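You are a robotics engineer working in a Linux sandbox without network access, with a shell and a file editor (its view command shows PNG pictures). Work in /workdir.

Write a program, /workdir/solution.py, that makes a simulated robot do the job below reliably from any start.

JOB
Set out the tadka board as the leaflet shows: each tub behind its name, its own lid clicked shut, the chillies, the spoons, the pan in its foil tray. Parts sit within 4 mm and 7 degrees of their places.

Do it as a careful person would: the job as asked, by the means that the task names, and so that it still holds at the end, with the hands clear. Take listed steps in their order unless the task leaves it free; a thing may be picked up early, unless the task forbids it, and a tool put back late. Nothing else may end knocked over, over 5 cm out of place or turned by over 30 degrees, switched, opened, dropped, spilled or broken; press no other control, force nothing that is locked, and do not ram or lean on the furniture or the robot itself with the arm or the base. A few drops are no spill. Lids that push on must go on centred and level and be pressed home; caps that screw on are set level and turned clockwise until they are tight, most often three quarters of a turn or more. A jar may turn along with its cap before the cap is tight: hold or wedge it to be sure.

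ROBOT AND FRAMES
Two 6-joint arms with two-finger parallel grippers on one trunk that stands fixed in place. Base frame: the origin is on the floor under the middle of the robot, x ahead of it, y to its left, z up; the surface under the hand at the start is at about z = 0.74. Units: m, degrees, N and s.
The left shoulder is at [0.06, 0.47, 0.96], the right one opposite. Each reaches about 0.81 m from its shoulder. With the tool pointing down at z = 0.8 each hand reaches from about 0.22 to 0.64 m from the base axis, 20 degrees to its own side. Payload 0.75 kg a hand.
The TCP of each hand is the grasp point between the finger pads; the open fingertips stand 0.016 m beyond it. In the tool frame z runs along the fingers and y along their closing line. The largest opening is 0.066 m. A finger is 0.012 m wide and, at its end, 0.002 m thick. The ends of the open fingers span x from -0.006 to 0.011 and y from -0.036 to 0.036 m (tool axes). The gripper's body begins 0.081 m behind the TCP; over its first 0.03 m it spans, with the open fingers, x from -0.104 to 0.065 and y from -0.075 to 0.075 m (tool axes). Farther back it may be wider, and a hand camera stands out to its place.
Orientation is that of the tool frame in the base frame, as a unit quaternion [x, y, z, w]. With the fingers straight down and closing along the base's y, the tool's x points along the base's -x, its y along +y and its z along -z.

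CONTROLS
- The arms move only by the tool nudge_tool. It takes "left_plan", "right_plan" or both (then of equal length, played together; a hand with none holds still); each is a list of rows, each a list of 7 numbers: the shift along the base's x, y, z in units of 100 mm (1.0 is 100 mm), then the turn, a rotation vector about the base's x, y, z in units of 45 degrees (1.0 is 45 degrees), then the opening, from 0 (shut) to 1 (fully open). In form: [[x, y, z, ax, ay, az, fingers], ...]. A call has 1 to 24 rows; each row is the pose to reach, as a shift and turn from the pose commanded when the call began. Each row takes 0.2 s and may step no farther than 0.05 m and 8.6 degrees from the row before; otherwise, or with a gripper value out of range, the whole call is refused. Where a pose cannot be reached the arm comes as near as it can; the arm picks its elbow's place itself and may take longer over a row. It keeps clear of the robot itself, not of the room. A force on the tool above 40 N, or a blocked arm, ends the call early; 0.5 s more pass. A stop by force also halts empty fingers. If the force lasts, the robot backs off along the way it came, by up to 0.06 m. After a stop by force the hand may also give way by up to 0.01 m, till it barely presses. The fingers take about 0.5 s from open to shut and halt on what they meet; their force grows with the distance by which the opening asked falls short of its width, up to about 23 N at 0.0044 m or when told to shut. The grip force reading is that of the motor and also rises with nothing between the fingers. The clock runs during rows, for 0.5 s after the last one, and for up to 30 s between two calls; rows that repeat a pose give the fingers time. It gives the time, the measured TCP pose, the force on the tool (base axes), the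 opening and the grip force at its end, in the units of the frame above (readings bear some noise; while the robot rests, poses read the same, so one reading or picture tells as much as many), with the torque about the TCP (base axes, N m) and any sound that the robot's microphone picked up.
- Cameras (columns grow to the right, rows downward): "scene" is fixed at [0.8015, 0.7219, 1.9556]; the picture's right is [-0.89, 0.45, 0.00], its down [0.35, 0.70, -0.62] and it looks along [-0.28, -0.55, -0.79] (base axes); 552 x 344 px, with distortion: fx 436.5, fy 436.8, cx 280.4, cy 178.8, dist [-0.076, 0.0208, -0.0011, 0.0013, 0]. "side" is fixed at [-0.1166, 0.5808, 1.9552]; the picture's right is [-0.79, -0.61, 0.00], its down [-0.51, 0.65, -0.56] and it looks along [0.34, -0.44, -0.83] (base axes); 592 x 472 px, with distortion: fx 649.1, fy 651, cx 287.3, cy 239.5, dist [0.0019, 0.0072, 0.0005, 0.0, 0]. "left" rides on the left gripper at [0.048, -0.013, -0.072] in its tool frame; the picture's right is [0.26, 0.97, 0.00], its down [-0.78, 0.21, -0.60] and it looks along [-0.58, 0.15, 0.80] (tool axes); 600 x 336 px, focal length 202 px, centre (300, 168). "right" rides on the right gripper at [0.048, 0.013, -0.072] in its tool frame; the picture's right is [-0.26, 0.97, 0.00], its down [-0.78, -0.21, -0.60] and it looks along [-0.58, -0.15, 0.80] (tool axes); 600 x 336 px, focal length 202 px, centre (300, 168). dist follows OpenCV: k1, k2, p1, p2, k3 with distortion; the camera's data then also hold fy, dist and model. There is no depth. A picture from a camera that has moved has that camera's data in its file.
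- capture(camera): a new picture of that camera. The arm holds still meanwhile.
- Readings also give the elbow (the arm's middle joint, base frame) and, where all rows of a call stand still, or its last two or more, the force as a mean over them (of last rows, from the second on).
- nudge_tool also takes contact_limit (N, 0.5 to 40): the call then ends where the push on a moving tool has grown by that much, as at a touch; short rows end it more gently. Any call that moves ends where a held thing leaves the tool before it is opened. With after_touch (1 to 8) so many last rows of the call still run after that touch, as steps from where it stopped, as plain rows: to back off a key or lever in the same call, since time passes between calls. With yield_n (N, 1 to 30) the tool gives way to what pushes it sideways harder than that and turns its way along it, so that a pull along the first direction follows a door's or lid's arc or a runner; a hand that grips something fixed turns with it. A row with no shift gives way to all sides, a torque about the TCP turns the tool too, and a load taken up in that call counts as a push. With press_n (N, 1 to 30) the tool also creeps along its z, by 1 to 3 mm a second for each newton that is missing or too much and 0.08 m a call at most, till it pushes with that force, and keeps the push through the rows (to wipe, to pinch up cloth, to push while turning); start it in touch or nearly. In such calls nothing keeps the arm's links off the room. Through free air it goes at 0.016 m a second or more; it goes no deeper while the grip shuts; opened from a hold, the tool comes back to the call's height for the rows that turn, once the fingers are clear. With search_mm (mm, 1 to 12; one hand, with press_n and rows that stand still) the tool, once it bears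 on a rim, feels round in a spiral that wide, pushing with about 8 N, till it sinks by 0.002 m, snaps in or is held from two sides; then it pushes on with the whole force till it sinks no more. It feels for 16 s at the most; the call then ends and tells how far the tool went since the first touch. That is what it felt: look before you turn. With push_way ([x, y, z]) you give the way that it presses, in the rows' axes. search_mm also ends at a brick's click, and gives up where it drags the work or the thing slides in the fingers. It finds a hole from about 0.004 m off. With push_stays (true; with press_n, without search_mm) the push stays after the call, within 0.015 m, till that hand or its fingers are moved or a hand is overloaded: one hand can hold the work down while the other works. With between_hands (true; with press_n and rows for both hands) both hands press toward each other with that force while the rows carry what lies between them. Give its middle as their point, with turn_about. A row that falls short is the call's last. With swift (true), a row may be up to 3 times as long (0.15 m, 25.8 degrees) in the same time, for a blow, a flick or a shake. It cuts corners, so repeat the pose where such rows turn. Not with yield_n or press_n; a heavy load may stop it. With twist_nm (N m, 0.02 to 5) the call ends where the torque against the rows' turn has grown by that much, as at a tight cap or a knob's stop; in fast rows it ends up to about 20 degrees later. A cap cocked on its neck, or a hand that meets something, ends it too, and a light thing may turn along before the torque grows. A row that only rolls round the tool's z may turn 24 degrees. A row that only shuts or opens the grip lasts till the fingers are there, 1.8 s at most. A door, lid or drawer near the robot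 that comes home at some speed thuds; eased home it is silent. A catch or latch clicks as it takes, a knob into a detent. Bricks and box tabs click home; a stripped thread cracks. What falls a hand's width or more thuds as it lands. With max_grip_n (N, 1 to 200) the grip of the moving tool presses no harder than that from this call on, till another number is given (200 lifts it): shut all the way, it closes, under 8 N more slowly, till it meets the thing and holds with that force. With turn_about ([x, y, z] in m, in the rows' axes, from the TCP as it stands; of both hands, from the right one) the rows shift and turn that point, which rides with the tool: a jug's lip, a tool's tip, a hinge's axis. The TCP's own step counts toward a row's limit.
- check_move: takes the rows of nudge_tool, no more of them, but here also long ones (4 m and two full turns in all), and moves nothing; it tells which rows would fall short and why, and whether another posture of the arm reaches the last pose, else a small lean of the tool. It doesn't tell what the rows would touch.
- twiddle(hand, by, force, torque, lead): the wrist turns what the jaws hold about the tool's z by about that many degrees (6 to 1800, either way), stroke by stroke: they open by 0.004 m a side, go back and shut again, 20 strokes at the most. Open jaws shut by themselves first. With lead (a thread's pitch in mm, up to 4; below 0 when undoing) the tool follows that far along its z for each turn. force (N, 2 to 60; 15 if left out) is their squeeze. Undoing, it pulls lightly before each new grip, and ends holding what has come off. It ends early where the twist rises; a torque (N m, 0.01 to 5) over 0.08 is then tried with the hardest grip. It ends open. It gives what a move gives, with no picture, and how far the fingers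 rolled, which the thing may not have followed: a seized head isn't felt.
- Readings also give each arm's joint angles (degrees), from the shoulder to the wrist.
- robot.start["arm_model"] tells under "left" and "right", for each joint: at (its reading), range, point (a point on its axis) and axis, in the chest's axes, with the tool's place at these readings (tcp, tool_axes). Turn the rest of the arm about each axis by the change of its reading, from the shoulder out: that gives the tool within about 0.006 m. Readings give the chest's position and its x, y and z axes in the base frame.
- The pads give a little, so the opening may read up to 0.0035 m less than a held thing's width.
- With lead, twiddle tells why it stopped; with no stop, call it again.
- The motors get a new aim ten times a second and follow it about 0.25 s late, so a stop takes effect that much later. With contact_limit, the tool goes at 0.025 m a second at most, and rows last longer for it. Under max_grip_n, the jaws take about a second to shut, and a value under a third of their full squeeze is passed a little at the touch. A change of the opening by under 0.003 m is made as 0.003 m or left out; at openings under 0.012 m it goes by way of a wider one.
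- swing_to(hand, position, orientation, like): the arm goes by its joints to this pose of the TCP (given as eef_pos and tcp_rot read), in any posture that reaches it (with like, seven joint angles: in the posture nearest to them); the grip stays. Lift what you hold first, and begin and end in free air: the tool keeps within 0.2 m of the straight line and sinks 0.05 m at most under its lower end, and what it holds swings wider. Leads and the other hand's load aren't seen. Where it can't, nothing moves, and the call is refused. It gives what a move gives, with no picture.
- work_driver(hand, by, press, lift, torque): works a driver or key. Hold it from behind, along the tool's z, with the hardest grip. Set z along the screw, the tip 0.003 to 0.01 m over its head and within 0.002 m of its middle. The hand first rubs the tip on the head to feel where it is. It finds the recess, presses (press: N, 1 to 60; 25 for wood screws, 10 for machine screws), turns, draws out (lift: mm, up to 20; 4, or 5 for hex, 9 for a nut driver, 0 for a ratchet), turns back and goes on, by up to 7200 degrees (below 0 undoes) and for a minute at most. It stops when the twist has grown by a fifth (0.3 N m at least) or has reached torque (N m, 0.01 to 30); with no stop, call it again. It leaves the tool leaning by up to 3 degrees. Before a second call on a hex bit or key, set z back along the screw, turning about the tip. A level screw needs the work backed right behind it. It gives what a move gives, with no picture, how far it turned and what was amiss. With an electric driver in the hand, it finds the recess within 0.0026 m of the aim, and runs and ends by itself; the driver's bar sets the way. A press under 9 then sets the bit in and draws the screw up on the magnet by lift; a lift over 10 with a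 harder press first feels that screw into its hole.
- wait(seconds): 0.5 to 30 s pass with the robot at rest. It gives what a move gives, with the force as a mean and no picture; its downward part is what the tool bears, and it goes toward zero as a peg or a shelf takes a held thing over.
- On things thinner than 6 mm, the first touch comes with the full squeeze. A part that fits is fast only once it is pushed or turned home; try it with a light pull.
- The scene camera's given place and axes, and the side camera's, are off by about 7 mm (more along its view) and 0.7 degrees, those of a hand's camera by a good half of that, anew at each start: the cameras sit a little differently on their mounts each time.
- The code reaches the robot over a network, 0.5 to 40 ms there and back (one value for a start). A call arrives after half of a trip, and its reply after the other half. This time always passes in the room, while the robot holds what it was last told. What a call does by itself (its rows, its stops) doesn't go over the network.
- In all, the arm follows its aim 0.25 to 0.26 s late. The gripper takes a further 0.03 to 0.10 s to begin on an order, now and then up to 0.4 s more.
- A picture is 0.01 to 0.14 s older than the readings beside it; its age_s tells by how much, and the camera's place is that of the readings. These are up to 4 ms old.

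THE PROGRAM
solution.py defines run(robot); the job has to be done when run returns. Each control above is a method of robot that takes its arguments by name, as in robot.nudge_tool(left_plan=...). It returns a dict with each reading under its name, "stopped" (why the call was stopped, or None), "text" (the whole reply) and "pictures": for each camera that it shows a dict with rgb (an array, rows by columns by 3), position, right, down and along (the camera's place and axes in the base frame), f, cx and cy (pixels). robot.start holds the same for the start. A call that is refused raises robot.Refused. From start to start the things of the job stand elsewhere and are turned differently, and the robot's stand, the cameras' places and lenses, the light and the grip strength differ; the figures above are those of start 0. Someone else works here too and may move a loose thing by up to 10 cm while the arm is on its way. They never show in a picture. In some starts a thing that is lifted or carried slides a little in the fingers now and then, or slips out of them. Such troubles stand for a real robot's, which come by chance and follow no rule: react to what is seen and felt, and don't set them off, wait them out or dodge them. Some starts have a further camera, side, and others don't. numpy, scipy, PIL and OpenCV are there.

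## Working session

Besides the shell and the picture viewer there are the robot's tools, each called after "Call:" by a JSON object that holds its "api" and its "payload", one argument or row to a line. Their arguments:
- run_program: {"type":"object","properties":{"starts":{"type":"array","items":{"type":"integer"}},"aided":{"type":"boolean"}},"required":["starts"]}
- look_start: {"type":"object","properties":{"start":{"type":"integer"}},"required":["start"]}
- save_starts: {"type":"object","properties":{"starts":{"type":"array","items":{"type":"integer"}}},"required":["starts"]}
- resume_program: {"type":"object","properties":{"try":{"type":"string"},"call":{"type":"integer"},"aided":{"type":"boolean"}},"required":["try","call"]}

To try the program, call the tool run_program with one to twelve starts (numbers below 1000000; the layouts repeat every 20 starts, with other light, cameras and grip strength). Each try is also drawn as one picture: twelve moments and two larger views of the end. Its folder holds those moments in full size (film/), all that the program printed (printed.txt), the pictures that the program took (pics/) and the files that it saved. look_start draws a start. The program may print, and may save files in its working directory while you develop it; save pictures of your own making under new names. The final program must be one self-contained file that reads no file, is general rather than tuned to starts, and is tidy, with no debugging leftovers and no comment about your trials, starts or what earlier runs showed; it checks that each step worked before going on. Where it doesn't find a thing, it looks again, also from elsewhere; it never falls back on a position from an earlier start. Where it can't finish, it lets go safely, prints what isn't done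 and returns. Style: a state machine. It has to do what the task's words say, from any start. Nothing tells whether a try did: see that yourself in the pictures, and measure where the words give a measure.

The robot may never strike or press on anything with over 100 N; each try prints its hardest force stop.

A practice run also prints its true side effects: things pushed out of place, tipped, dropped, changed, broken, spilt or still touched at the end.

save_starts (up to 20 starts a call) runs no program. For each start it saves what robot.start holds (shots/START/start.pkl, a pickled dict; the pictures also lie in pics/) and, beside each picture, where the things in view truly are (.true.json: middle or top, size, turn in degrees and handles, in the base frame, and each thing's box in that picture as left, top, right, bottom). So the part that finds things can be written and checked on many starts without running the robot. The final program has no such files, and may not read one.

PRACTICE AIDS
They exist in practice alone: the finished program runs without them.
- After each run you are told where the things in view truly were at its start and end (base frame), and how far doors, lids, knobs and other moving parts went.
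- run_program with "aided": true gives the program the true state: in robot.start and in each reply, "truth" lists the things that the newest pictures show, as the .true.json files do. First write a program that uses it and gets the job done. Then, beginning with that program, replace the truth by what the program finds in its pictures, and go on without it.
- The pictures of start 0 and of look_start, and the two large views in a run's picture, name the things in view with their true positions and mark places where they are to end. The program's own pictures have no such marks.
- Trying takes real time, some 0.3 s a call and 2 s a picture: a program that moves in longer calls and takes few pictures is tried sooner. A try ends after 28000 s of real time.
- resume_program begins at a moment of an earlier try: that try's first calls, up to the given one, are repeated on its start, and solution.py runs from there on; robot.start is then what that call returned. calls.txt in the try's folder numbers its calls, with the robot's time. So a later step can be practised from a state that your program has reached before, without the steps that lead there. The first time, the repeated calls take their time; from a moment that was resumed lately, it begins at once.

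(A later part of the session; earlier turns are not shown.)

```bash
cd /workdir && cat src/10_geometry.py src/20_vision.py
```

```text
import itertools
import math
from dataclasses import dataclass, field

import cv2
import numpy as np
from scipy.optimize import linear_sum_assignment
from scipy.spatial.transform import Rotation

# ----------------------------------------------------------------------------------------------
# Poses are 4 x 4 matrices in the base frame; lengths are in metres and angles in radians.
# ----------------------------------------------------------------------------------------------
MM = 0.001
DEG = math.pi / 180
UP = np.array([0.0, 0.0, 1.0])


def rot_x(a):
    c, s = math.cos(a), math.sin(a)
    return np.array([[1.0, 0, 0], [0, c, -s], [0, s, c]])


def rot_y(a):
    c, s = math.cos(a), math.sin(a)
    return np.array([[c, 0, s], [0, 1.0, 0], [-s, 0, c]])


def rot_z(a):
    c, s = math.cos(a), math.sin(a)
    return np.array([[c, -s, 0], [s, c, 0], [0, 0, 1.0]])


def from_rotvec(v):
    return cv2.Rodrigues(np.array(v, float))[0]


def to_rotvec(rotation):
    return Rotation.from_matrix(rotation).as_rotvec()


def pose(position=(0, 0, 0), rotation=None):
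    matrix = np.eye(4)
    matrix[:3, 3] = position
    if rotation is not None:
        matrix[:3, :3] = rotation
    return matrix


def inverse(matrix):
    return pose(-matrix[:3, :3].T @ matrix[:3, 3], matrix[:3, :3].T)


def apply(matrix, points):
    return np.asarray(points, float) @ matrix[:3, :3].T + matrix[:3, 3]


def shifted(matrix, shift):
    return pose(matrix[:3, 3] + shift, matrix[:3, :3])


def twisted(matrix, twist, centre):
    """The pose turned by twist[:3] about centre and then shifted by twist[3:]."""
    turn = from_rotvec(twist[:3])
    return pose(turn @ (matrix[:3, 3] - centre) + centre + twist[3:], turn @ matrix[:3, :3])


def twist_between(first, second):
    """The turn and the shift of the origin that lead from one pose to another."""
    return np.r_[to_rotvec(second[:3, :3] @ first[:3, :3].T), second[:3, 3] - first[:3, 3]]


def blend(first, second, share):
    return twisted(first, twist_between(first, second) * share, first[:3, 3])


def yaw_of(matrix):
    return math.atan2(matrix[1, 0] - matrix[0, 1], matrix[0, 0] + matrix[1, 1])


def tilt_of(matrix):
    return math.acos(min(1.0, max(-1.0, matrix[2, 2])))


def levelled(matrix, height):
    return pose([matrix[0, 3], matrix[1, 3], height], rot_z(yaw_of(matrix)))


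def wrap(angle):
    return (angle + math.pi) % (2 * math.pi) - math.pi


def norm(vector):
    return float(np.linalg.norm(vector))


def unit(vectors):
    return vectors / (np.linalg.norm(vectors, axis=-1, keepdims=True) + 1e-12)


def tool_rotation(heading, lean):
    """Fingers down, then leaning toward the heading; they close across it, the camera trails."""
    return rot_z(heading) @ rot_y(math.pi - lean)


# ----------------------------------------------------------------------------------------------
# Kinematics: waist, shoulder, elbow, forearm roll, wrist pitch, wrist roll.
# ----------------------------------------------------------------------------------------------
SIDES = {"left": 1, "right": -1}
UPPER_ARM = np.array([0.0595, 0.0, 0.3])
UPPER_LENGTH = norm(UPPER_ARM)
UPPER_BEND = math.atan2(UPPER_ARM[0], UPPER_ARM[2])
FOREARM = 0.3
WRIST_TO_TCP = 0.1998
JOINT_RANGE = np.array([[-170, -100, 20, -150, 13, -170], [170, 69, 170, 150, 123, 170]]) * DEG


def shoulder(hand):
    return np.array([0.06, 0.47 * SIDES[hand], 0.96])


def forward(hand, q):
    """The tool's pose and its Jacobian (turn, then shift) at the joint angles q."""
    waist = rot_z(q[0])
    upper = waist @ rot_y(q[1])
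    fore = upper @ rot_y(q[2])
    rolled = fore @ rot_z(q[3])
    tool = rolled @ rot_y(q[4]) @ rot_z(q[5])
    root = shoulder(hand)
    elbow = root + upper @ UPPER_ARM
    wrist = elbow + fore[:, 2] * FOREARM
    tcp = wrist + tool[:, 2] * WRIST_TO_TCP
    axes = np.array([waist[:, 2], waist[:, 1], waist[:, 1], fore[:, 2], rolled[:, 1], tool[:, 2]])
    levers = tcp - np.array([root, root, elbow, wrist, wrist, wrist])
    return pose(tcp, tool), np.vstack([axes.T, np.cross(axes, levers).T])


def joints_for(hand, tools):
    """The elbow-up joint angles for tool poses; out of reach the elbow angle falls below its bend."""
    x, y, z = np.moveaxis(tools[..., :3, 3] - tools[..., :3, 2] * WRIST_TO_TCP - shoulder(hand), -1, 0)
    cosine = (x * x + y * y + z * z - UPPER_LENGTH ** 2 - FOREARM ** 2) / (2 * UPPER_LENGTH * FOREARM)
    bend = np.arccos(np.clip(cosine, -1, 1))
    upper = np.arctan2(np.hypot(x, y), z) - np.arctan2(FOREARM * np.sin(bend), UPPER_LENGTH + FOREARM * np.cos(bend))
    waist = np.arctan2(y, x)
    c, s, down, out = (value[..., None] for value in (np.cos(waist), np.sin(waist),
                                                      np.cos(upper + bend), np.sin(upper + bend)))
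    radial = c * tools[..., 0, :3] + s * tools[..., 1, :3]
    sideways = c * tools[..., 1, :3] - s * tools[..., 0, :3]
    under, along = down * radial - out * tools[..., 2, :3], out * radial + down * tools[..., 2, :3]
    return np.stack([waist, upper - UPPER_BEND, bend + UPPER_BEND - np.maximum(0, cosine - 1),
                     np.arctan2(sideways[..., 2], under[..., 2]), np.arccos(np.clip(along[..., 2], -1, 1)),
                     np.arctan2(along[..., 1], -along[..., 0])], -1)


def slack(joints):
    """How far the joints are from their stops, from the stretched arm and from the straight wrist."""
    return np.minimum(joints - JOINT_RANGE[0], JOINT_RANGE[1] - joints).min(-1)


# ----------------------------------------------------------------------------------------------
# Seeing: the known outline of a thing is fitted to the edges in a hand camera's picture.
# ----------------------------------------------------------------------------------------------
BRIGHTER = np.array([0.0, 0.6, 0.4])
DARKER = -BRIGHTER
EITHER = np.zeros(3)


class Outline:
    """Sample points of edges, each with its direction, its inner side and the contrast to expect."""

    def __init__(self, rows=None):
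        self.rows = np.zeros((0, 12)) if rows is None else rows

    points = property(lambda self: self.rows[:, 0:3])
    along = property(lambda self: self.rows[:, 3:6])
    inward = property(lambda self: self.rows[:, 6:9])
    contrast = property(lambda self: self.rows[:, 9:12])

    def __len__(self):
        return len(self.rows)

    def add(self, points, along, inward, contrast=EITHER):
        columns = [np.broadcast_to(column, np.shape(points)) for column in (points, along, inward, contrast)]
        self.rows = np.vstack([self.rows, np.hstack(columns)])
        return self

    def line(self, start, end, inward, count, contrast=EITHER):
        start, end = np.array(start, float), np.array(end, float)
        shares = 0.04 + 0.92 * (np.arange(count)[:, None] + 0.5) / count
        return self.add(start + shares * (end - start), unit(end - start), inward, contrast)

    def rectangle(self, x0, x1, y0, y1, z, spacing, contrast=EITHER):
        across, deep = max(2, round((x1 - x0) / spacing)), max(2, round((y1 - y0) / spacing))
        self.line((x0, y0, z), (x1, y0, z), (0, 1, 0), across, contrast)
        self.line((x0, y1, z), (x1, y1, z), (0, -1, 0), across, contrast)
        self.line((x0, y0, z), (x0, y1, z), (1, 0, 0), deep, contrast)
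        return self.line((x1, y0, z), (x1, y1, z), (-1, 0, 0), deep, contrast)

    def arc(self, centre, radius, count, contrast=EITHER, middle=0.0, span=2 * math.pi):
        angles = middle + span * ((np.arange(count) + 0.5) / count - 0.5)
        outward = np.c_[np.cos(angles), np.sin(angles), np.zeros(count)]
        return self.add(np.array(centre) + radius * outward, np.cross(UP, outward), -outward, contrast)

    def placed(self, matrix):
        turn = matrix[:3, :3].T
        return Outline(np.hstack([apply(matrix, self.points), self.along @ turn, self.inward @ turn,
                                  self.contrast]))


class Solid:
    """A box or an upright cylinder that stands on the origin of its pose."""

    def __init__(self, place, size, round_=False):
        self.place, self.round = place, round_
        self.half = np.array(size, float) / 2
        self.local = shifted(inverse(place), [0, 0, -self.half[2]])

    def distance(self, points):
        """How far each point lies outside (below 0: inside)."""
        p = np.abs(apply(self.local, points))
        if self.round:
            gaps = np.stack([np.hypot(p[..., 0], p[..., 1]) - self.half[0], p[..., 2] - self.half[2]], -1)
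        else:
            gaps = p - self.half
        return np.linalg.norm(np.maximum(gaps, 0), axis=-1) + np.minimum(gaps.max(-1), 0)

    def hides(self, eye, points, margin):
        """Which points lie behind the solid, grown by margin, as seen from the eye."""
        origin, half = apply(self.local, eye), self.half + margin
        rays = apply(self.local, points) - origin + 1e-9
        low, high = (-half - origin) / rays, (half - origin) / rays
        enter, leave = np.minimum(low, high), np.maximum(low, high)
        if self.round:
            square = (rays[:, :2] ** 2).sum(1)
            closest = -(rays[:, :2] @ origin[:2]) / square
            chord = closest ** 2 - (origin[:2] @ origin[:2] - half[0] ** 2) / square
            chord = np.sign(chord) * np.sqrt(np.abs(chord))
            enter[:, :2], leave[:, :2] = (closest - chord)[:, None], (closest + chord)[:, None]
        enter, leave = enter.max(1), leave.min(1)
        return (enter < leave) & (enter < 1) & (leave > 0)


class View:
    """A picture together with the camera's pose."""

    def __init__(self, picture, camera):
        self.rgb = picture["rgb"].astype(np.float32)
        self.smooth = cv2.GaussianBlur(self.rgb, (0, 0), 0.7)
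        self.focal = float(picture["f"])
        self.centre = np.array([picture["cx"], picture["cy"]], float) - 0.5
        self.free = np.zeros(self.rgb.shape[:2], np.uint8)
        self.free[2:-2, 2:-2] = 1
        self.camera = camera
        self._slopes = None

    @property
    def eye(self):
        return self.camera[:3, 3]

    def project(self, points):
        local = (np.asarray(points) - self.eye) @ self.camera[:3, :3]
        depth = np.maximum(local[..., 2:], 0.002)
        return np.clip(local[..., :2] / depth * self.focal + self.centre, -8000, 8000)

    def rays(self, pixels):
        flat = (np.asarray(pixels, float) - self.centre) / self.focal
        return np.concatenate([flat, np.ones_like(flat[..., :1])], -1) @ self.camera[:3, :3].T

    def on_plane(self, pixels, height):
        rays = self.rays(pixels)
        return self.eye + rays * (height - self.eye[2]) / np.minimum(rays[..., 2:], -1e-3)

    @staticmethod
    def sample(image, pixels, how=cv2.INTER_LINEAR, border=cv2.BORDER_REPLICATE):
        shape = pixels.shape[:-1]
        if not pixels.size:
            return np.zeros(shape + image.shape[2:], image.dtype)
        grid = pixels.reshape(-1, shape[-1], 2).astype(np.float32)
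        return cv2.remap(image, grid, None, how, borderMode=border).reshape(shape + image.shape[2:])

    def shows(self, pixels):
        return self.sample(self.free, pixels, cv2.INTER_NEAREST, cv2.BORDER_CONSTANT) > 0

    def cover(self, points, margin=3):
        """Leaves out the part of the picture that the hull of these points takes up."""
        hull = cv2.convexHull(np.rint(self.project(points)).astype(np.int32))
        cv2.fillConvexPoly(self.free, hull, 0)
        cv2.polylines(self.free, [hull], True, 0, 2 * margin + 1)

    def slopes(self):
        """The picture's relative gradients, softened for a coarse search."""
        if self._slopes is None:
            level = cv2.GaussianBlur(np.log(self.rgb + 14), (0, 0), 1.3)
            down, right = np.gradient(level, axis=(0, 1))
            self._slopes = right * self.free[..., None], down * self.free[..., None]
        return self._slopes

    def normals(self, outline):
        """Where the edge points appear, and the direction across each edge toward its inside."""
        pixels = self.project(outline.points)
        along = unit(self.project(outline.points + 1e-4 * outline.along) - pixels)
        across = np.c_[along[:, 1], -along[:, 0]]
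        inward = self.project(outline.points + 1e-4 * outline.inward) - pixels
        return pixels, across * np.where((across * inward).sum(1) < 0, -1, 1)[:, None]

    def visible(self, outline, solids=(), margin=1.5 * MM):
        keep = self.shows(self.project(outline.points))
        keep &= (outline.points - self.eye) @ self.camera[:3, 2] > 0.02
        for solid in solids:
            keep &= ~solid.hides(self.eye, outline.points, margin)
        return Outline(outline.rows[keep])


def edge_response(slope, contrast):
    """How well colour slopes [edge, place, colour] answer the contrast expected of each edge."""
    signed = np.einsum("npc,nc->np", slope, contrast)
    return np.where(contrast.any(1)[:, None], signed, np.sqrt((slope ** 2).mean(2)))


def best_shifts(view, outline, reach, count):
    """The shifts of the outline's image, up to reach pixels, that lay it best on edges."""
    rows = outline.rows[::max(1, len(outline) // 160)]
    pixels, across = view.normals(Outline(rows))
    step = 1 if reach <= 10 else 2
    steps = np.arange(-(reach // step), reach // step + 1) * step
    shifts = np.stack(np.meshgrid(steps, steps), -1).reshape(-1, 2)
    right, down = (view.sample(slope, pixels[:, None] + shifts, cv2.INTER_NEAREST, cv2.BORDER_CONSTANT)
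                   for slope in view.slopes())
    slope = right * across[:, None, :1] + down * across[:, None, 1:]
    sideways = right * across[:, None, 1:] - down * across[:, None, :1]
    response = edge_response(slope, rows[:, 9:]) - 0.7 * np.sqrt((sideways ** 2).mean(2))
    score = np.tanh(np.maximum(response, 0) / 0.05).sum(0) * (1 - 0.1 * (shifts ** 2).sum(1) / reach ** 2)
    grid = score.reshape(len(steps), -1).astype(np.float32)
    peaks = np.flatnonzero(grid >= cv2.dilate(grid, np.ones((5, 5))))
    return shifts[peaks[np.argsort(-score[peaks])[:count]]]


def find_edges(view, outline, reach, threshold):
    """For each edge point, how far across its edge the picture's edge lies (nan if there is none)."""
    pixels, across = view.normals(outline)
    steps = np.arange(-math.ceil(reach) - 1.5, math.ceil(reach) + 1.6, 0.5)
    places = pixels[:, None] + steps[:, None] * across[:, None]
    colours = view.sample(view.smooth, places)
    slope = (colours[:, 2:] - colours[:, :-2]) / (0.5 * (colours[:, 2:] + colours[:, :-2]) + 14)
    response = edge_response(slope, outline.contrast) * view.shows(places[:, 1:-1])
    before, here, after = response[:, :-2], response[:, 1:-1], response[:, 2:]
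    steps = steps[2:-2]
    score = np.tanh(here / 0.2) * np.exp(-0.5 * (steps / (0.7 * reach)) ** 2)
    score *= (here >= after) & (here > before) & (here > threshold)
    best = np.arange(len(outline)), score.argmax(1)
    offset = 0.25 * (before - after)[best] / np.minimum((before - 2 * here + after)[best], -1e-6)
    return np.where(score[best] > 0, steps[best[1]] + offset, np.nan), across


def edge_jacobian(view, points, across, centre):
    """How a twist about the centre moves the points' images along the given directions."""
    local = (points - view.eye) @ view.camera[:3, :3]
    slant = -(across * local[:, :2]).sum(1) / local[:, 2]
    gradient = (np.c_[across, slant] * view.focal / local[:, 2:]) @ view.camera[:3, :3].T
    return np.c_[np.cross(points - centre, gradient), gradient]


@dataclass
class Fit:
    """A fitted pose, how many edge points were in sight and matched, and the spread of its twist."""
    place: np.ndarray
    centre: np.ndarray
    seen: int = 0
    matched: int = 0
    covariance: np.ndarray = field(default_factory=lambda: np.eye(6))

    @property
    def share(self):
        return self.matched / max(1, self.seen)

    def spread_at(self, point):
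        """The covariance of the fitted position of a point that moves with the thing."""
        jacobian = np.c_[np.cross(np.eye(3), point - self.centre).T, np.eye(3)]
        return jacobian @ self.covariance @ jacobian.T


def spread(turn, shift):
    """A covariance of a twist from its standard deviations."""
    return np.diag(np.r_[np.broadcast_to(turn, 3), np.broadcast_to(shift, 3)] ** 2 + 1e-14)


def fit_outline(view, shape, guess, prior, centre=None, search=0, solids=(), tries=1, threshold=0.035):
    """Fits a thing's pose. shape(eye) gives its outline as seen from eye, in its own frame."""
    centre = guess[:3, 3] if centre is None else centre
    information = np.linalg.inv(prior)

    def in_sight(twist):
        place = twisted(guess, twist, centre)
        return place, view.visible(shape(apply(inverse(place), view.eye)).placed(place), solids)

    def refine(twist, reaches):
        for reach in reaches:
            place, outline = in_sight(twist)
            if len(outline) < 8:
                return Fit(guess, centre)
            offsets, across = find_edges(view, outline, reach, threshold)
            found = np.isfinite(offsets)
            jacobian = edge_jacobian(view, outline.points[found], across[found], centre + twist[3:])
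            step, scale = np.zeros(6), max(0.4, reach / 4)
            for _ in range(4):
                misses = offsets[found] - jacobian @ step
                weighted = jacobian.T / (1 + (misses / scale) ** 2) / (4 * scale ** 2)
                normal = weighted @ jacobian + information
                step = np.linalg.solve(normal, weighted @ offsets[found] - information @ twist)
            twist = twist + step
        matched = int((np.abs(offsets[found] - jacobian @ step) < 0.8).sum())
        return Fit(twisted(guess, twist, centre), centre + twist[3:], len(outline), matched,
                   np.linalg.inv(normal))

    _, outline = in_sight(np.zeros(6))
    if search == 0 or len(outline) < 8:
        return refine(np.zeros(6), (3, 2.5, 2, 1.5))
    points = np.repeat(outline.points[::max(1, len(outline) // 20)], 2, 0)
    directions = np.tile(np.eye(2), (len(points) // 2, 1))
    jacobian = edge_jacobian(view, points, directions, centre)
    gain = np.linalg.solve(jacobian.T @ jacobian / 25 + information, jacobian.T @ directions / 25)
    reaches = (7, 5, 4, 3, 2, 1.5) if search > 12 else (4, 3, 2.5, 2, 1.5)
    fits = [refine(gain @ shift, reaches) for shift in best_shifts(view, outline, search, tries)]
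    return max(fits, key=lambda fit: fit.matched * fit.share)
```

```bash
cd /workdir && cat src/25_board.py src/27_gripper.py src/30_arm.py
```

```text
# ----------------------------------------------------------------------------------------------
# The board. Its frame lies in the middle of its top face, x to its right and y to its back.
# ----------------------------------------------------------------------------------------------
TABLE = 0.74
MAT_TOP = 0.749
BOARD_SIZE = (0.29, 0.26, 0.026)
BOARD_TOP = TABLE + BOARD_SIZE[2]
WELLS = {"yellow": (0.038, 0.092), "green": (0.110, 0.092), "red": (0.038, 0.012),
         "black": (0.110, 0.012), "white": (0.038, -0.068), "blue": (0.110, -0.068)}
WELL_RADIUS = 0.0224
RECESS, RECESS_RADIUS = (-0.073, -0.060), 0.063
GROOVES, GROOVE_Y = (-0.113, -0.073, -0.033), 0.052
TRAY_TOP = 0.0062
SLOTS, SLOT_Y = (-0.1191, -0.0711, -0.0311), 0.114
RAIL_TOP = 0.036
RAIL = Solid(pose([-0.0731, 0.1139, 0]), (0.1244, 0.0219, RAIL_TOP))


def make_board_outline():
    outline = Outline().rectangle(-0.145, 0.145, -0.13, 0.13, 0, 7 * MM)
    for x, y in WELLS.values():
        outline.arc((x, y, 0), WELL_RADIUS, 30, DARKER)
        outline.rectangle(x - 0.0282, x + 0.0282, y - 0.04, y - 0.0267, 0, 4.5 * MM, BRIGHTER)
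    outline.arc((*RECESS, 0), RECESS_RADIUS, 60, DARKER)
    outline.rectangle(-0.1354, -0.0108, 0.011, 0.093, TRAY_TOP, 6 * MM, BRIGHTER)
    for x in GROOVES:
        outline.rectangle(x - 0.013, x + 0.0128, GROOVE_Y - 0.0352, GROOVE_Y + 0.0352, TRAY_TOP, 6 * MM, DARKER)
    outline.rectangle(-0.1353, -0.0109, 0.103, 0.1248, RAIL_TOP, 4 * MM)
    for x in SLOTS:
        outline.rectangle(x - 0.0073, x + 0.0073, SLOT_Y - 0.0019, SLOT_Y + 0.0019, RAIL_TOP, 2.4 * MM, DARKER)
    return outline


BOARD_OUTLINE = make_board_outline()


def board_shape(eye):
    return Outline(BOARD_OUTLINE.rows[~RAIL.hides(eye, BOARD_OUTLINE.points, -0.3 * MM)])


# ----------------------------------------------------------------------------------------------
# The gripper, in the tool's frame. A finger's points are given for the shut finger on the +y side.
# ----------------------------------------------------------------------------------------------
FULL_OPENING = 0.066
FINGERTIP = np.array([0.003, 0.0, 0.017])
FINGER_EDGES = np.array([[14.3, 15.1, -14], [7.6, 1.0, 18.2], [-1.5, 0.25, 16.0], [-19.5, 5.2, -35]]) * MM
KNUCKLE = [[17.2, 5, -30], [17.2, 22.8, -30]]
FINGER_PIECES = [np.array(piece) * MM for piece in (
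    [[7.6, 0, 18.2], [7.6, 1.5, 18.2], [-1.5, 0, 16], [-1.5, 1.5, 16], *KNUCKLE,
     *itertools.product((-27, 20.7), (7, 24.7), (-56,))],
    [[18.7 + 9.4 * math.cos(a), y, -50.3 + 9.4 * math.sin(a)]
     for a in np.arange(12) * math.pi / 6 for y in (5.5, 26)] + KNUCKLE,
    list(itertools.product((-21, 20.7), (7, 25), (-54, -78))))]


def on_fingers(points, width):
    """The points as they lie on either finger at this opening."""
    return [(points + [0, width / 2, 0]) * [1, side, 1] for side in (1, -1)]


def finger_outline(width):
    outline = Outline()
    for side, (outer, front, back, inner) in zip((1, -1), on_fingers(FINGER_EDGES, width)):
        outline.line(outer, front, (-1, 0, 0), 25, DARKER)
        outline.line(front, back, (0, side, -1), 6, DARKER)
        outline.line(back, inner, (1, side, 0), 30, DARKER)
    return outline


def cover_fingers(view, tool, width):
    for piece in FINGER_PIECES:
        for points in on_fingers(piece, width):
            view.cover(apply(tool, points))


# ----------------------------------------------------------------------------------------------
# The arms: where they truly are, and how to bring their soft joints to a pose.
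# ----------------------------------------------------------------------------------------------
def kalman(covariance, jacobian, miss, noise):
    """The correction of a filter's state for one measurement, and the covariance after it."""
    gain = np.linalg.solve(jacobian @ covariance @ jacobian.T + noise, jacobian @ covariance).T
    keep = np.eye(len(covariance)) - gain @ jacobian
    return gain @ miss, keep @ covariance @ keep.T + gain @ noise @ gain.T


def lever(offset):
    """Carries a twist over to a point that lies this offset away."""
    matrix = np.eye(6)
    matrix[3:, :3] = np.cross(np.eye(3), offset).T
    return matrix


def read_tool(hand, reply):
    return pose(reply[hand + "_eef_pos"], Rotation.from_quat(reply[hand + "_tcp_rot"]).as_matrix())


def read_camera(picture):
    axes = np.array([picture["right"], picture["down"], picture["along"]]).T
    return pose(picture["position"], Rotation.from_matrix(axes).as_matrix())


class Calibration:
    """Learns the errors of joint readings, arm bases and camera mounts, and where the board lies."""
    FIRST = {"left": 0, "right": 18}
    BOARD = slice(36, 39)

    def __init__(self, start):
        self.mounts = {hand: inverse(read_tool(hand, start)) @ read_camera(start["pictures"][hand])
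                       for hand in SIDES}
        self.state = np.zeros(39)
        joints = np.array([0.9, 0.7, 0.7, 2.8, 1.0, 1.5]) * DEG
        base = np.r_[[0.3 * DEG] * 3, [1.5 * MM] * 3]
        mount = np.r_[[0.4 * DEG] * 3, 4 * MM, 4 * MM, 7 * MM]
        self.covariance = np.diag(np.r_[joints, base, mount, joints, base, mount, 1, 1, 1] ** 2)

    def errors(self, hand):
        """The joint offsets, the base's twist and the mount's twist."""
        return self.state[self.FIRST[hand]:][:18].reshape(3, 6)

    @property
    def board(self):
        x, y, yaw = self.state[self.BOARD]
        return pose([x, y, BOARD_TOP], rot_z(yaw))

    def set_board(self, place):
        self.state[self.BOARD] = place[0, 3], place[1, 3], yaw_of(place)
        self.covariance[self.BOARD, :] = self.covariance[:, self.BOARD] = 0
        self.covariance[self.BOARD, self.BOARD] = np.diag([0.03, 0.03, 10 * DEG]) ** 2

    def base(self, hand):
        return twisted(np.eye(4), self.errors(hand)[1], shoulder(hand))

    def tool(self, hand, q):
        return self.base(hand) @ forward(hand, q + self.errors(hand)[0])[0]

    def joints(self, hand, tool):
        return joints_for(hand, inverse(self.base(hand)) @ tool) - self.errors(hand)[0]

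    def mount(self, hand):
        return twisted(self.mounts[hand], self.errors(hand)[2], self.mounts[hand][:3, 3])

    def camera(self, hand, q):
        return self.tool(hand, q) @ self.mount(hand)

    def camera_jacobian(self, hand, q, mount_only=False):
        tool, joints = forward(hand, q + self.errors(hand)[0])
        eye = self.camera(hand, q)[:3, 3]
        jacobian = np.zeros((6, len(self.state)))
        block = jacobian[:, self.FIRST[hand]:][:, :18]
        block[:, 12:] = np.kron(np.eye(2), tool[:3, :3])
        if not mount_only:
            block[:, :6] = lever(eye - tool[:3, 3]) @ joints
            block[:, 6:12] = lever(eye - shoulder(hand))
            jacobian[:, self.BOARD] = -lever(eye - self.board[:3, 3])[:, [3, 4, 2]]
        return jacobian

    def doubt(self, hand, q, mount_only=False):
        """The covariance of the camera's twist against the board, or against the fingers."""
        jacobian = self.camera_jacobian(hand, q, mount_only)
        return jacobian @ self.covariance @ jacobian.T

    def learn(self, hand, q, expected, fit, mount_only=False):
        """Takes in that a thing which truly lies at `expected` was seen at the fit's place."""
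        camera = self.camera(hand, q)
        miss = twist_between(camera, expected @ inverse(fit.place) @ camera)
        shift = lever(camera[:3, 3] - fit.centre)
        noise = 2 * shift @ fit.covariance @ shift.T + spread(0.08 * DEG, 0.3 * MM)
        jacobian = self.camera_jacobian(hand, q, mount_only)
        surprise = miss @ np.linalg.solve(jacobian @ self.covariance @ jacobian.T + noise, miss)
        step, self.covariance = kalman(self.covariance, jacobian, miss, noise * max(1.0, surprise / 12))
        self.state += step
        return surprise


class Servo:
    """Tracks the pose that an arm is told to hold, and how far each joint sags and trails behind it."""
    SAG = np.array([0.0, -1.0, -0.5, 0.0, 0.25, 0.0]) * DEG
    PLAY = np.array([0.1, 0.76, 0.47, 0.15, 0.2, 0.11]) * DEG
    STILL = 0.1 * DEG

    def __init__(self, hand, q):
        self.hand = hand
        self.sag, self.play = self.SAG.copy(), self.PLAY.copy()
        self.aim = forward(hand, q + self.sag)[0]
        self.covariance = np.diag(np.r_[[0.7 * DEG] * 3, [4 * MM] * 3, 0.5 * self.PLAY, 0.2 * self.PLAY] ** 2)

    def aim_for(self, q, change):
        """What to ask for so that the joints, moving by `change`, come to rest at q."""
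        return forward(self.hand, q + self.sag + self.play * np.clip(change / self.STILL, -1, 1))[0]

    def loosen(self, sag=0.0, aim=0.0):
        self.covariance += np.diag(np.r_[np.zeros(3), [aim] * 3, sag * self.PLAY, np.zeros(6)] ** 2)

    def lose_track(self, q):
        self.aim = forward(self.hand, q + self.sag)[0]
        self.loosen(aim=6 * MM)

    def learn(self, q, change, travel):
        """Takes in where the joints came to rest in free air after a last move by `change`."""
        self.loosen(sag=0.05 + 0.7 * math.sqrt(travel))
        lag = joints_for(self.hand, self.aim) - q - self.sag
        moved = np.abs(change) > 1.5 * self.STILL
        way = np.where(moved, np.sign(change), np.sign(lag))
        taut = moved | (np.abs(lag) > self.play)
        if np.abs(lag).max() > 4 * DEG:
            self.lose_track(q)
            return
        if not taut.any():
            return
        per_twist = np.linalg.pinv(forward(self.hand, q)[1], 0.01)
        noise = per_twist @ spread(0.14 * DEG, 0.5 * MM) @ per_twist.T + np.eye(6) * (0.03 * DEG) ** 2
        jacobian = np.c_[-per_twist[:, :3] @ self.aim[:3, :3], -per_twist[:, 3:], np.eye(6), np.diag(way)]
        step, self.covariance = kalman(self.covariance, jacobian[taut], (lag - way * self.play)[taut],
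                                       noise[np.ix_(taut, taut)])
        self.aim = pose(self.aim[:3, 3] + step[3:6], self.aim[:3, :3] @ from_rotvec(step[:3]))
        self.sag = self.sag + step[6:12]
        self.play = np.clip(self.play + step[12:], 0.4 * self.PLAY, 2 * self.PLAY)


def heading_of(hand, tool):
    """The tool's heading, counted so that the wrist needn't pass its stop between two headings."""
    x, y, _ = tool[:3, 3] - shoulder(hand)
    outward = math.atan2(y, x)
    return outward + wrap(yaw_of(tool[:3, :3] @ rot_y(math.pi)) - outward)


def between(hand, first, second, share):
    """A pose on the straight way between two, with heading and lean changing evenly."""
    headings = [heading_of(hand, tool) for tool in (first, second)]
    leans = [pose(tool[:3, 3], rot_z(-heading) @ tool[:3, :3]) for tool, heading in zip((first, second), headings)]
    middle = blend(*leans, share)
    return pose(middle[:3, 3], rot_z(headings[0] + share * (headings[1] - headings[0])) @ middle[:3, :3])


def steps_along(hand, corners, stride):
    """Poses along the corners, at most a stride apart, that set out and arrive gently."""
    lengths = []
    for first, second in zip(corners, corners[1:]):
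        turn = abs(heading_of(hand, second) - heading_of(hand, first))
        turn += abs(tilt_of(second) - tilt_of(first))
        twist = twist_between(first, second)
        lengths.append(max(norm(twist[3:]) / stride, max(turn, norm(twist[:3])) / min(6 * DEG, 5 * stride)))
    steps = []
    for first, second, length in zip(corners, corners[1:], lengths):
        count = math.ceil(length + 1) if length > 1 else 1
        pace = np.minimum(1.0, 0.5 * np.minimum(np.arange(count) + 1, count - np.arange(count)))
        steps += [between(hand, first, second, share) for share in np.cumsum(pace) / pace.sum()]
    return steps


class Arm:
    """One arm, moved in true coordinates."""

    def __init__(self, robot, hand, calibration):
        self.robot, self.hand, self.calibration = robot, hand, calibration
        self.read(robot.start)
        self.servo = Servo(hand, self.q)
        self.opening = self.width

    def read(self, reply):
        side = -SIDES[self.hand]
        angles = np.radians(reply[self.hand + "_joint angles"])[[0, 1, 3, 4, 5, 6]] * [side, 1, 1, side, 1, side]
        tool, jacobian = forward(self.hand, angles)
        weights = np.r_[[0.7] * 3, [12.0] * 3]
        jacobian, miss = jacobian * weights[:, None], twist_between(tool, read_tool(self.hand, reply)) * weights
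        self.q = angles + np.linalg.solve(jacobian.T @ jacobian + np.eye(6), jacobian.T @ miss)
        self.width = reply[self.hand + "_gripper_width"]
        self.force = np.array(reply.get(self.hand + "_mean force", reply[self.hand + "_contact_force"]))
        self.reply = reply

    @property
    def tool(self):
        return self.calibration.tool(self.hand, self.q)

    def joints(self, tools):
        return self.calibration.joints(self.hand, np.asarray(tools))

    def can_follow(self, tools):
        joints = self.joints(tools)
        return slack(joints).min() > 0 and np.abs(np.diff(joints, axis=0)).max(initial=0) < 40 * DEG

    def aims_along(self, tools):
        joints = np.vstack([self.q, self.joints(tools)])
        changes = np.diff(joints, axis=0)
        for k in range(1, len(changes)):
            changes[k] += 0.7 * np.clip(changes[k - 1], -self.servo.STILL, self.servo.STILL)
        return [self.servo.aim_for(q, change) for q, change in zip(joints[1:], changes)], changes[-1]

    def rows(self, aims):
        share = min(1.0, self.opening / FULL_OPENING)
        twists = [twist_between(self.servo.aim, aim) for aim in aims]
        return [np.r_[twist[3:] / 0.1, twist[:3] / (45 * DEG), share].tolist() for twist in twists]

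    def send(self, aims, **options):
        """Plays the aims in as many calls as they need; tells why they were stopped, if they were."""
        spaced = [self.servo.aim]
        for aim in aims:
            last, twist = spaced[-1], twist_between(spaced[-1], aim)
            count = 1 + int(max(norm(twist[:3]) / (8.4 * DEG), norm(twist[3:]) / 0.048))
            spaced += [blend(last, aim, (k + 1) / count) for k in range(count)]
        del spaced[0]
        while spaced:
            count = min(24, len(spaced))
            while norm(to_rotvec(spaced[count - 1][:3, :3] @ self.servo.aim[:3, :3].T)) > 140 * DEG:
                count -= 1
            batch, spaced = spaced[:count], spaced[count:]
            self.read(self.robot.nudge_tool(**{self.hand + "_plan": self.rows(batch)}, **options))
            self.servo.aim = batch[-1]
            stopped = self.reply["stopped"] or ("out of reach" if "out of reach" in self.reply["text"] else None)
            if stopped:
                self.servo.lose_track(self.q)
                return stopped
        return None

    def move(self, *corners, stride=0.03, free=True, **options):
        """Goes along straight lines through the corners. Unless `free`, the tool may touch things."""
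        before, tools = self.q, steps_along(self.hand, [self.tool, *corners], stride)
        aims, change = self.aims_along(tools)
        stopped = self.send(aims, **options)
        if free and not stopped:
            if len(tools) <= 2:
                change = self.q - before
            self.servo.learn(self.q, change, np.abs(self.q - before).max())
        return stopped

    def settle(self, target, sideways=0.7 * MM, height=1.2 * MM, tries=4):
        """Corrects the tool till it rests at the target, and tells whether it does."""
        for left in range(tries, -1, -1):
            miss = twist_between(self.tool, target)
            if norm(miss[3:5]) < sideways and abs(miss[5]) < height and norm(miss[:3]) < 1 * DEG:
                return True
            if left:
                self.move(target)
        return False

    def set_opening(self, opening, rows=1, **options):
        self.opening = opening
        return self.send([self.servo.aim] * rows, **options)

    def picture(self):
        picture = self.robot.capture(camera=self.hand)["pictures"][self.hand]
        return View(picture, self.calibration.camera(self.hand, self.q))
```

```bash
cd /workdir && cat dev/build.py dev/harness.py dev/util.py exp/common.py exp/survey1.py
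```

```text
"""build.py [experiment.py]: joins src/*.py into dev/lib.py; solution.py = lib (+ harness + experiment)"""
import sys,glob
lib=''.join(open(f).read() for f in sorted(glob.glob('/workdir/src/*.py')))
open('/workdir/dev/lib.py','w').write(lib)
if len(sys.argv)>1:
    extra='' if sys.argv[1]=='final' else '\n'+open('/workdir/dev/harness.py').read()+'\n'+open(sys.argv[1]).read()
    open('/workdir/solution.py','w').write(lib+extra)
import pickle, time, numpy as np
class Rec:
    """logs calls and replies; pictures are stored by the runner itself"""
    def __init__(s,robot):
        s._r=robot; s.start=robot.start; s.Refused=robot.Refused; s.log=[('start',{},s.strip(robot.start))]
    def strip(s,r):
        r=dict(r); r['pictures']={k:{a:b for a,b in v.items() if a!='rgb'} for k,v in r.get('pictures',{}).items()}; return r
    def __getattr__(s,n):
        f=getattr(s._r,n)
        def call(**k):
            r=f(**k); s.log.append((n,k,s.strip(r))); return r
        return call
    def dump(s): pickle.dump(s.log,open('log.pkl','wb'))
import sys,os,glob,json,pickle,subprocess,time
subprocess.run([sys.executable,'/workdir/dev/build.py'])
sys.path.insert(0,'/workdir/dev')
from lib import *
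np.set_printoptions(precision=2,suppress=True,linewidth=170)
def shot(s): return pickle.load(open(f'/workdir/shots/{s}/start.pkl','rb'))
def shot_truth(s): return json.load(open(f'/workdir/shots/{s}/pics/000_scene.true.json'))['things']
def cam_pose(c): return pose(c['position'],Rotation.from_matrix(np.array([c['right'],c['down'],c['along']]).T).as_matrix())
def read_pose(h,r): return pose(r[h+'_eef_pos'],Rotation.from_quat(r[h+'_tcp_rot']).as_matrix())
def board_truth(t):
    b=[x for x in t if 'board' in x['name']][0]; return pose([*b['centre'][:2],0.766],rot_z(b['yaw']*DEG))
def captures(run):
    """yields (file, camera name, picture, last readings, truth) for each capture of a run"""
    L=pickle.load(open(f'/workdir/runs/{run}/log.pkl','rb')); fs=[f for f in sorted(glob.glob(f'/workdir/runs/{run}/pics/*.png'),key=lambda f:int(os.path.basename(f).split('_')[0])) if not os.path.basename(f).startswith('000_')]
    last=L[0][2]; k=0
    for n,a,r in L[1:]:
        if 'left_eef_pos' in r: last=r
        if n=='capture':
            c=a['camera']; p=dict(r['pictures'][c]); f=fs[k]; k+=1; assert c in f,(f,c)
            p['rgb']=cv2.imread(f)[...,::-1].copy(); yield os.path.basename(f)[:-4],c,p,last,r.get('truth')
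def save(n,im): cv2.imwrite(f'/workdir/view/{n}.png',np.ascontiguousarray(np.clip(im,0,255).astype(np.uint8)[...,::-1]))
def canvas(view,k=1.5,gamma=1.0):
    im=(255*(view.rgb/255)**gamma).astype(np.uint8); return cv2.resize(im,None,fx=k,fy=k,interpolation=cv2.INTER_CUBIC)
def dots(im,uv,k=1.5,col=(0,255,0),r=1):
    for u in np.atleast_2d(uv): cv2.circle(im,tuple(np.rint((u+.5)*k-.5).astype(int).tolist()),r,col,-1)
def text(im,t,y=14): cv2.putText(im,t,(3,y),0,.45,(0,0,0),3); cv2.putText(im,t,(3,y),0,.45,(255,255,0),1)
def sheet(n,ims,cols):
    H=max(i.shape[0] for i in ims);W=max(i.shape[1] for i in ims)
    ims=[cv2.copyMakeBorder(i,0,H-i.shape[0],0,W-i.shape[1],0) for i in ims]
    while len(ims)%cols: ims.append(np.zeros_like(ims[0]))
    save(n,np.vstack([np.hstack(ims[i:i+cols]) for i in range(0,len(ims),cols)]))
def readq(h,r):
    a=np.radians(r[h+'_joint angles'])[[0,1,3,4,5,6]]
    return a*[-1,1,1,-1,1,-1] if h=='left' else a
def plot(series,w=300,h=200,title='',ylim=None,marks=True):
    im=np.full((h,w,3),255,np.uint8); cols=[(0,0,255),(255,0,0),(0,160,0),(200,120,0),(150,0,200),(0,0,0)]
    series=[np.c_[np.arange(len(s)),s] if np.ndim(s)==1 else np.array(s) for s in series]; a=np.vstack(series); lo,hi=a.min(0),a.max(0)+1e-9
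    if ylim: lo[1],hi[1]=ylim
    for s,c in zip(series,cols):
        p=np.rint(((s-lo)/(hi-lo)*[1,-1]+[0,1])*[w-10,h-24]+[5,18]).astype(np.int32)
        if marks!='only': cv2.polylines(im,[p],False,c)
        if marks:
            for u in p: cv2.circle(im,tuple(u.tolist()),1,c,-1)
    cv2.putText(im,f'{title} [{lo[1]:.2f},{hi[1]:.2f}]',(3,12),0,.4,(0,0,0)); cv2.rectangle(im,(0,0),(w-1,h-1),(180,180,180)); return im
def load_cal(run):
    rec,state,cov,mounts=pickle.load(open(f'/workdir/runs/{run}/rec.pkl','rb'))
    cal=Calibration.__new__(Calibration); cal.state,cal.covariance,cal.mounts=state,cov,mounts; return rec,cal
def refine_shape(items,x0,sd,reaches=(8,6,4,3,2,1.5),thr=.04,quiet=False):
    """items(x) -> list of (view, outline in world, keep-mask or None). Gauss-Newton on edge offsets."""
    x=np.array(x0,float); sd=np.array(sd,float)
    for reach in reaches:
        base=items(x); J=[];r=[];A=[]
        for v,o,k in base:
            off,ac=find_edges(v,o,reach,thr); ok=np.isfinite(off)&v.shows(v.project(o.points))&(True if k is None else k); A.append((ok,ac,v.project(o.points))); r.append(off[ok])
        r=np.concatenate(r)
        for i in range(len(x)):
            d=np.zeros(len(x)); d[i]=sd[i]*1e-3+1e-12
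            J.append(np.concatenate([(((v.project(o.points)-p)*ac).sum(1))[ok] for (v,o,_),(ok,ac,p) in zip(items(x+d),A)])/1e-3)
        J=np.array(J).T; u=(x-x0)/sd; s=np.zeros(len(x)); sc=max(.4,reach/4)
        for _ in range(6):
            e=r-J@s; W=J.T/(1+(e/sc)**2)/(4*sc*sc); H=W@J+np.eye(len(x)); s=np.linalg.solve(H,W@r-u)
        x=x+s*sd
    if not quiet: print('n',len(r),'median |e|',np.median(abs(e)).round(3),'in .8',(abs(e)<.8).mean().round(2))
    return x,np.sqrt(np.diag(np.linalg.inv(H)))*sd
def views(run,tag=None):
    rec,cal=load_cal(run); out=[]
    for r,c in zip(rec,captures(run)):
        if tag is None or r[0]==tag:
            v=View(c[2],cal.camera(r[1],r[2])); v.tool=cal.tool(r[1],r[2]); v.name=c[0]; v.truth=c[4]; cover_fingers(v,v.tool,r[3]); out.append(v)
    return out
def upright(im): return np.ascontiguousarray(im[::-1,::-1])
def closeup(v,p,size,px=400,gamma=.8,up=UP):
    """a virtual camera aimed at p; returns the picture and a function that projects into it"""
    p=np.array(p,float); z=unit(p-v.eye); x=unit(np.cross(z,up)); y=np.cross(z,x); f=px*norm(p-v.eye)/size; R=np.array([x,y,z]).T
    g=(np.stack(np.meshgrid(np.arange(px),np.arange(px)),-1)-px/2)/f; P=v.eye+np.concatenate([g,np.ones((px,px,1))],-1)@R.T
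    im=(255*(v.sample(v.rgb,v.project(P),cv2.INTER_CUBIC,cv2.BORDER_CONSTANT).clip(0,255)/255)**gamma).astype(np.uint8)
    def proj(Q): l=(np.asarray(Q)-v.eye)@R; return l[...,:2]/l[...,2:]*f+px/2
    return im,proj
def planeview(v,T,x0,x1,y0,y1,k=4,gamma=.8,grid=10):
    """the picture laid on the xy plane of T (mm), y up"""
    X,Y=np.meshgrid(np.arange(x0*k,x1*k)/k,np.arange(y1*k,y0*k,-1)/k); P=apply(T,np.stack([X,Y,0*X],-1)*MM)
    im=(255*(np.clip(v.sample(v.rgb,v.project(P),cv2.INTER_CUBIC,cv2.BORDER_CONSTANT),0,255)/255)**gamma).astype(np.uint8)
    if grid:
        o=im.copy()
        for t in range(-400,400,grid):
            c=(255,0,0) if t%50==0 else (0,200,0); cv2.line(o,(int((t-x0)*k),0),(int((t-x0)*k),9999),c); cv2.line(o,(0,int((y1-t)*k)),(9999,int((y1-t)*k)),c)
        im=cv2.addWeighted(im,.75,o,.25,0)
        for t in range(-400,400,50): cv2.putText(im,str(t),(int((t-x0)*k),12),0,.4,(0,0,255)); cv2.putText(im,str(t),(2,int((y1-t)*k)),0,.4,(0,0,255))
    return im
def T(x,y,z,az,l): return pose([x,y,z],tool_rotation(az*DEG,l*DEG))
class Lab:
    def __init__(s,robot):
        np.set_printoptions(precision=1,suppress=True,linewidth=170)
        s.robot=Rec(robot); s.cal=Calibration(robot.start); s.arms={h:Arm(s.robot,h,s.cal) for h in SIDES}; s.rec=[]
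        s.truth={t['name']:t for t in robot.start['truth']}; b=s.truth['tadka board']
        s.cal.set_board(pose([*b['centre'][:2],BOARD_TOP],rot_z(b['yaw']*DEG))); s.fingers={h:0 for h in SIDES}
    def see(s,a,tag='',board=True):
        cal=s.cal; v=a.picture(); s.rec.append((tag,a.hand,a.q.copy(),a.width))
        if a.width>.06 and s.fingers[a.hand]<3:
            o=finger_outline(a.width); fit=fit_outline(v,lambda e:o,a.tool,cal.doubt(a.hand,a.q,True)*2+spread(.3*DEG,2*MM),centre=v.eye,search=36,tries=4,threshold=.08)
            if fit.share>.7: cal.learn(a.hand,a.q,a.tool,fit,True); s.fingers[a.hand]+=1; v.camera=cal.camera(a.hand,a.q)
        cover_fingers(v,a.tool,a.width)
        if board:
            fit=fit_outline(v,board_shape,cal.board,cal.doubt(a.hand,a.q)*2+spread(1*DEG,4*MM),centre=v.eye,search=30,tries=3)
            if fit.share>.6 and fit.seen>200: cal.learn(a.hand,a.q,cal.board,fit); v.camera=cal.camera(a.hand,a.q)
        return v
    def calibrate(s):
        bx,by=s.cal.board[:2,3]
        for h,o,sg in(('right','left',1),('left','right',-1)):
            a=s.arms[h]; s.arms[o].move(shifted(s.arms[o].tool,[0,0,.03]),T(0.30,0.38*sg,1.05,-20*sg,0))
            for x,y,z,az,l in((-.08,-.06,.96,0,10),(-.02,-.04,.9,50,25),(-.08,-.08,.88,90,10),(-.04,-.1,.87,-10,30)):
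                a.move(T(min(bx,.5)+x,by+y*sg,z,az*sg,l)); s.see(a,'board')
    def over(s,a,p,az,l,d):
        R=tool_rotation(az*DEG,l*DEG); t=pose(np.array(p)-R[:,2]*d,R); q=joints_for(a.hand,t)
        return t if q[2]>25*DEG and q[1]<66*DEG else None
    def done(s):
        pickle.dump((s.rec,s.cal.state,s.cal.covariance,s.cal.mounts),open('rec.pkl','wb')); s.robot.dump()
def T(x,y,z,az,l): return pose([x,y,z],tool_rotation(az*DEG,l*DEG))
class Lab:
    def __init__(s,robot):
        np.set_printoptions(precision=1,suppress=True,linewidth=170)
        s.robot=Rec(robot); s.cal=Calibration(robot.start); s.arms={h:Arm(s.robot,h,s.cal) for h in SIDES}; s.rec=[]
        s.truth={t['name']:t for t in robot.start['truth']}; b=s.truth['tadka board']
        s.cal.set_board(pose([*b['centre'][:2],BOARD_TOP],rot_z(b['yaw']*DEG))); s.fingers={h:0 for h in SIDES}
    def see(s,a,tag='',board=True):
        cal=s.cal; v=a.picture(); s.rec.append((tag,a.hand,a.q.copy(),a.width))
        if a.width>.06 and s.fingers[a.hand]<3:
            o=finger_outline(a.width); fit=fit_outline(v,lambda e:o,a.tool,cal.doubt(a.hand,a.q,True)*2+spread(.3*DEG,2*MM),centre=v.eye,search=36,tries=4,threshold=.08)
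            if fit.share>.7: cal.learn(a.hand,a.q,a.tool,fit,True); s.fingers[a.hand]+=1; v.camera=cal.camera(a.hand,a.q)
        cover_fingers(v,a.tool,a.width)
        if board:
            fit=fit_outline(v,board_shape,cal.board,cal.doubt(a.hand,a.q)*2+spread(1*DEG,4*MM),centre=v.eye,search=30,tries=3)
            if fit.share>.6 and fit.seen>200: cal.learn(a.hand,a.q,cal.board,fit); v.camera=cal.camera(a.hand,a.q)
        return v
    def calibrate(s):
        bx,by=s.cal.board[:2,3]
        for h,o,sg in(('right','left',1),('left','right',-1)):
            a=s.arms[h]; s.arms[o].move(shifted(s.arms[o].tool,[0,0,.03]),T(0.30,0.38*sg,1.05,-20*sg,0))
            for x,y,z,az,l in((-.08,-.06,.96,0,10),(-.02,-.04,.9,50,25),(-.08,-.08,.88,90,10),(-.04,-.1,.87,-10,30)):
                a.move(T(min(bx,.5)+x,by+y*sg,z,az*sg,l)); s.see(a,'board')
    def over(s,a,p,az,l,d):
        R=tool_rotation(az*DEG,l*DEG); t=pose(np.array(p)-R[:,2]*d,R); q=joints_for(a.hand,t)
        return t if q[2]>25*DEG and q[1]<66*DEG else None
    def done(s):
        pickle.dump((s.rec,s.cal.state,s.cal.covariance,s.cal.mounts),open('rec.pkl','wb')); s.robot.dump()
def run(robot):
    L=Lab(robot)
    try:
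        bx,by=L.cal.board[:2,3]; dx=np.clip(bx-.47,-.03,.08)
        S=[(0.36,-0.10,1.00,20,10),(0.42,-0.08,0.94,80,15),(0.40,-0.14,0.93,-20,30),(0.46,-0.10,0.93,45,25),(0.30,-0.32,0.97,0,5),(0.40,-0.32,0.96,0,15),(0.52,-0.32,0.96,0,20),(0.48,-0.42,0.96,80,15),(0.48,-0.26,0.96,-70,15),(0.53,-0.30,0.96,140,5)]
        for h,o in(('right','left'),('left','right')):
            a=L.arms[h]; sg=-SIDES[h]; L.arms[o].move(shifted(L.arms[o].tool,[0,0,.03]),T(0.30,0.40*sg,1.05,-20*sg,0))
            for x,y,z,az,l in S:
                t=T(x+dx,y*sg+by,z,az*sg,l)
                while slack(a.joints(t))<8*DEG: t=shifted(t,.01*unit((shoulder(h)-t[:3,3])*[1,1,0]))
                if not a.can_follow(steps_along(h,[a.tool,t],.03)): print('skip',h,x,y); continue
                a.move(t,stride=.04); L.see(a,'survey')
    finally: L.done()
```

```bash
cd /workdir && ls runs runs/010_start6 runs/010_start6/pics | head -80; cat shots/0/pics/000_scene.true.json | python -c "
import json,sys
d=json.load(sys.stdin)
for t in d['things']: print(t)
"
```

```text
runs:
002_start15
003_start0
004_start0
005_start0
006_start20
006_start44
007_start20
008_start20
009_start20
009_start35
010_start10
010_start13
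010_start14
010_start15
010_start17
010_start19
010_start29
010_start6

runs/010_start6:
calls.txt
film
film.png
log.pkl
pics
printed.txt
rec.pkl
solution.py

runs/010_start6/pics:
000_left.json
000_left.png
000_right.json
000_right.png
000_scene.json
000_scene.png
000_side.json
000_side.png
004_right.json
004_right.png
006_right.json
006_right.png
009_right.json
009_right.png
011_right.json
011_right.png
014_right.json
014_right.png
016_right.json
016_right.png
018_right.json
018_right.png
021_right.json
021_right.png
025_right.json
025_right.png
029_right.json
029_right.png
034_left.json
034_left.png
037_left.json
037_left.png
039_left.json
039_left.png
042_left.json
042_left.png
044_left.json
044_left.png
046_left.json
046_left.png
049_left.json
049_left.png
051_left.json
051_left.png
055_left.json
055_left.png
059_left.json
059_left.png
{'name': 'tadka board', 'centre': [0.444, -0.033, 0.771], 'size': [0.29, 0.26, 0.062], 'yaw': -92.0, 'tilt': 0, 'foot_top_z': [0.74, 0.802], 'box': [220, 159, 327, 254]}
{'name': 'ghee tub', 'centre': [0.54, -0.243, 0.773], 'size': [0.042, 0.042, 0.048], 'yaw': -62.0, 'tilt': 0, 'foot_top_z': [0.749, 0.797], 'box': [214, 157, 227, 174]}
{'name': 'hing tub', 'centre': [0.477, -0.245, 0.773], 'size': [0.042, 0.042, 0.048], 'yaw': -90.0, 'tilt': 0, 'foot_top_z': [0.749, 0.797], 'box': [231, 150, 243, 168]}
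{'name': 'cumin tub', 'centre': [0.56, -0.391, 0.773], 'size': [0.042, 0.042, 0.048], 'yaw': 8.0, 'tilt': 0, 'foot_top_z': [0.749, 0.797], 'box': [195, 132, 207, 149]}
{'name': 'mustard tub', 'centre': [0.477, -0.325, 0.773], 'size': [0.042, 0.042, 0.048], 'yaw': -90.0, 'tilt': 0, 'foot_top_z': [0.749, 0.797], 'box': [222, 136, 235, 153]}
{'name': 'garlic tub', 'centre': [0.477, -0.405, 0.773], 'size': [0.042, 0.042, 0.048], 'yaw': -90.0, 'tilt': 0, 'foot_top_z': [0.749, 0.797], 'box': [214, 122, 226, 138]}
{'name': 'turmeric tub', 'centre': [0.557, -0.325, 0.773], 'size': [0.042, 0.042, 0.048], 'yaw': -90.0, 'tilt': 0, 'foot_top_z': [0.749, 0.797], 'box': [201, 144, 214, 160]}
{'name': 'large ghee spoon', 'centre': [0.573, 0.24, 0.818], 'size': [0.042, 0.015, 0.13], 'yaw': -85.0, 'tilt': 2, 'foot_top_z': [0.752, 0.883], 'box': [269, 263, 280, 283]}
{'name': 'medium cumin spoon', 'centre': [0.561, 0.344, 0.811], 'size': [0.029, 0.011, 0.117], 'yaw': -85.0, 'tilt': 2, 'foot_top_z': [0.753, 0.87], 'box': [292, 296, 299, 312]}
{'name': 'small hing spoon', 'centre': [0.563, 0.292, 0.806], 'size': [0.018, 0.007, 0.106], 'yaw': -85.0, 'tilt': 1, 'foot_top_z': [0.753, 0.859], 'box': [283, 283, 287, 297]}
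{'name': 'foil drip tray', 'centre': [0.455, 0.338, 0.762], 'size': [0.122, 0.122, 0.027], 'yaw': -85.0, 'tilt': 0, 'foot_top_z': [0.749, 0.776], 'box': [304, 276, 347, 319]}
{'name': 'black tadka pan', 'centre': [0.333, 0.282, 0.77], 'size': [0.201, 0.106, 0.043], 'yaw': -77.0, 'tilt': 0, 'foot_top_z': [0.749, 0.792], 'handles': [[0.346, 0.226, 0.784]], 'box': [327, 236, 382, 292]}
{'name': 'whole chilli', 'centre': [0.401, 0.198, 0.755], 'size': [0.06, 0.02, 0.012], 'yaw': -94.0, 'tilt': 0, 'foot_top_z': [0.749, 0.761], 'box': [312, 245, 323, 261]}
{'name': 'whole chilli', 'centre': [0.453, 0.203, 0.755], 'size': [0.06, 0.02, 0.012], 'yaw': -85.0, 'tilt': 0, 'foot_top_z': [0.749, 0.761], 'box': [297, 253, 309, 269]}
{'name': 'whole chilli', 'centre': [0.505, 0.207, 0.755], 'size': [0.06, 0.02, 0.012], 'yaw': -76.0, 'tilt': 0, 'foot_top_z': [0.749, 0.761], 'box': [281, 262, 296, 277]}
{'name': 'yellow lid', 'centre': [0.317, -0.325, 0.755], 'size': [0.048, 0.048, 0.013], 'yaw': 90.0, 'tilt': 0, 'foot_top_z': [0.749, 0.762], 'box': [261, 128, 274, 139]}
```

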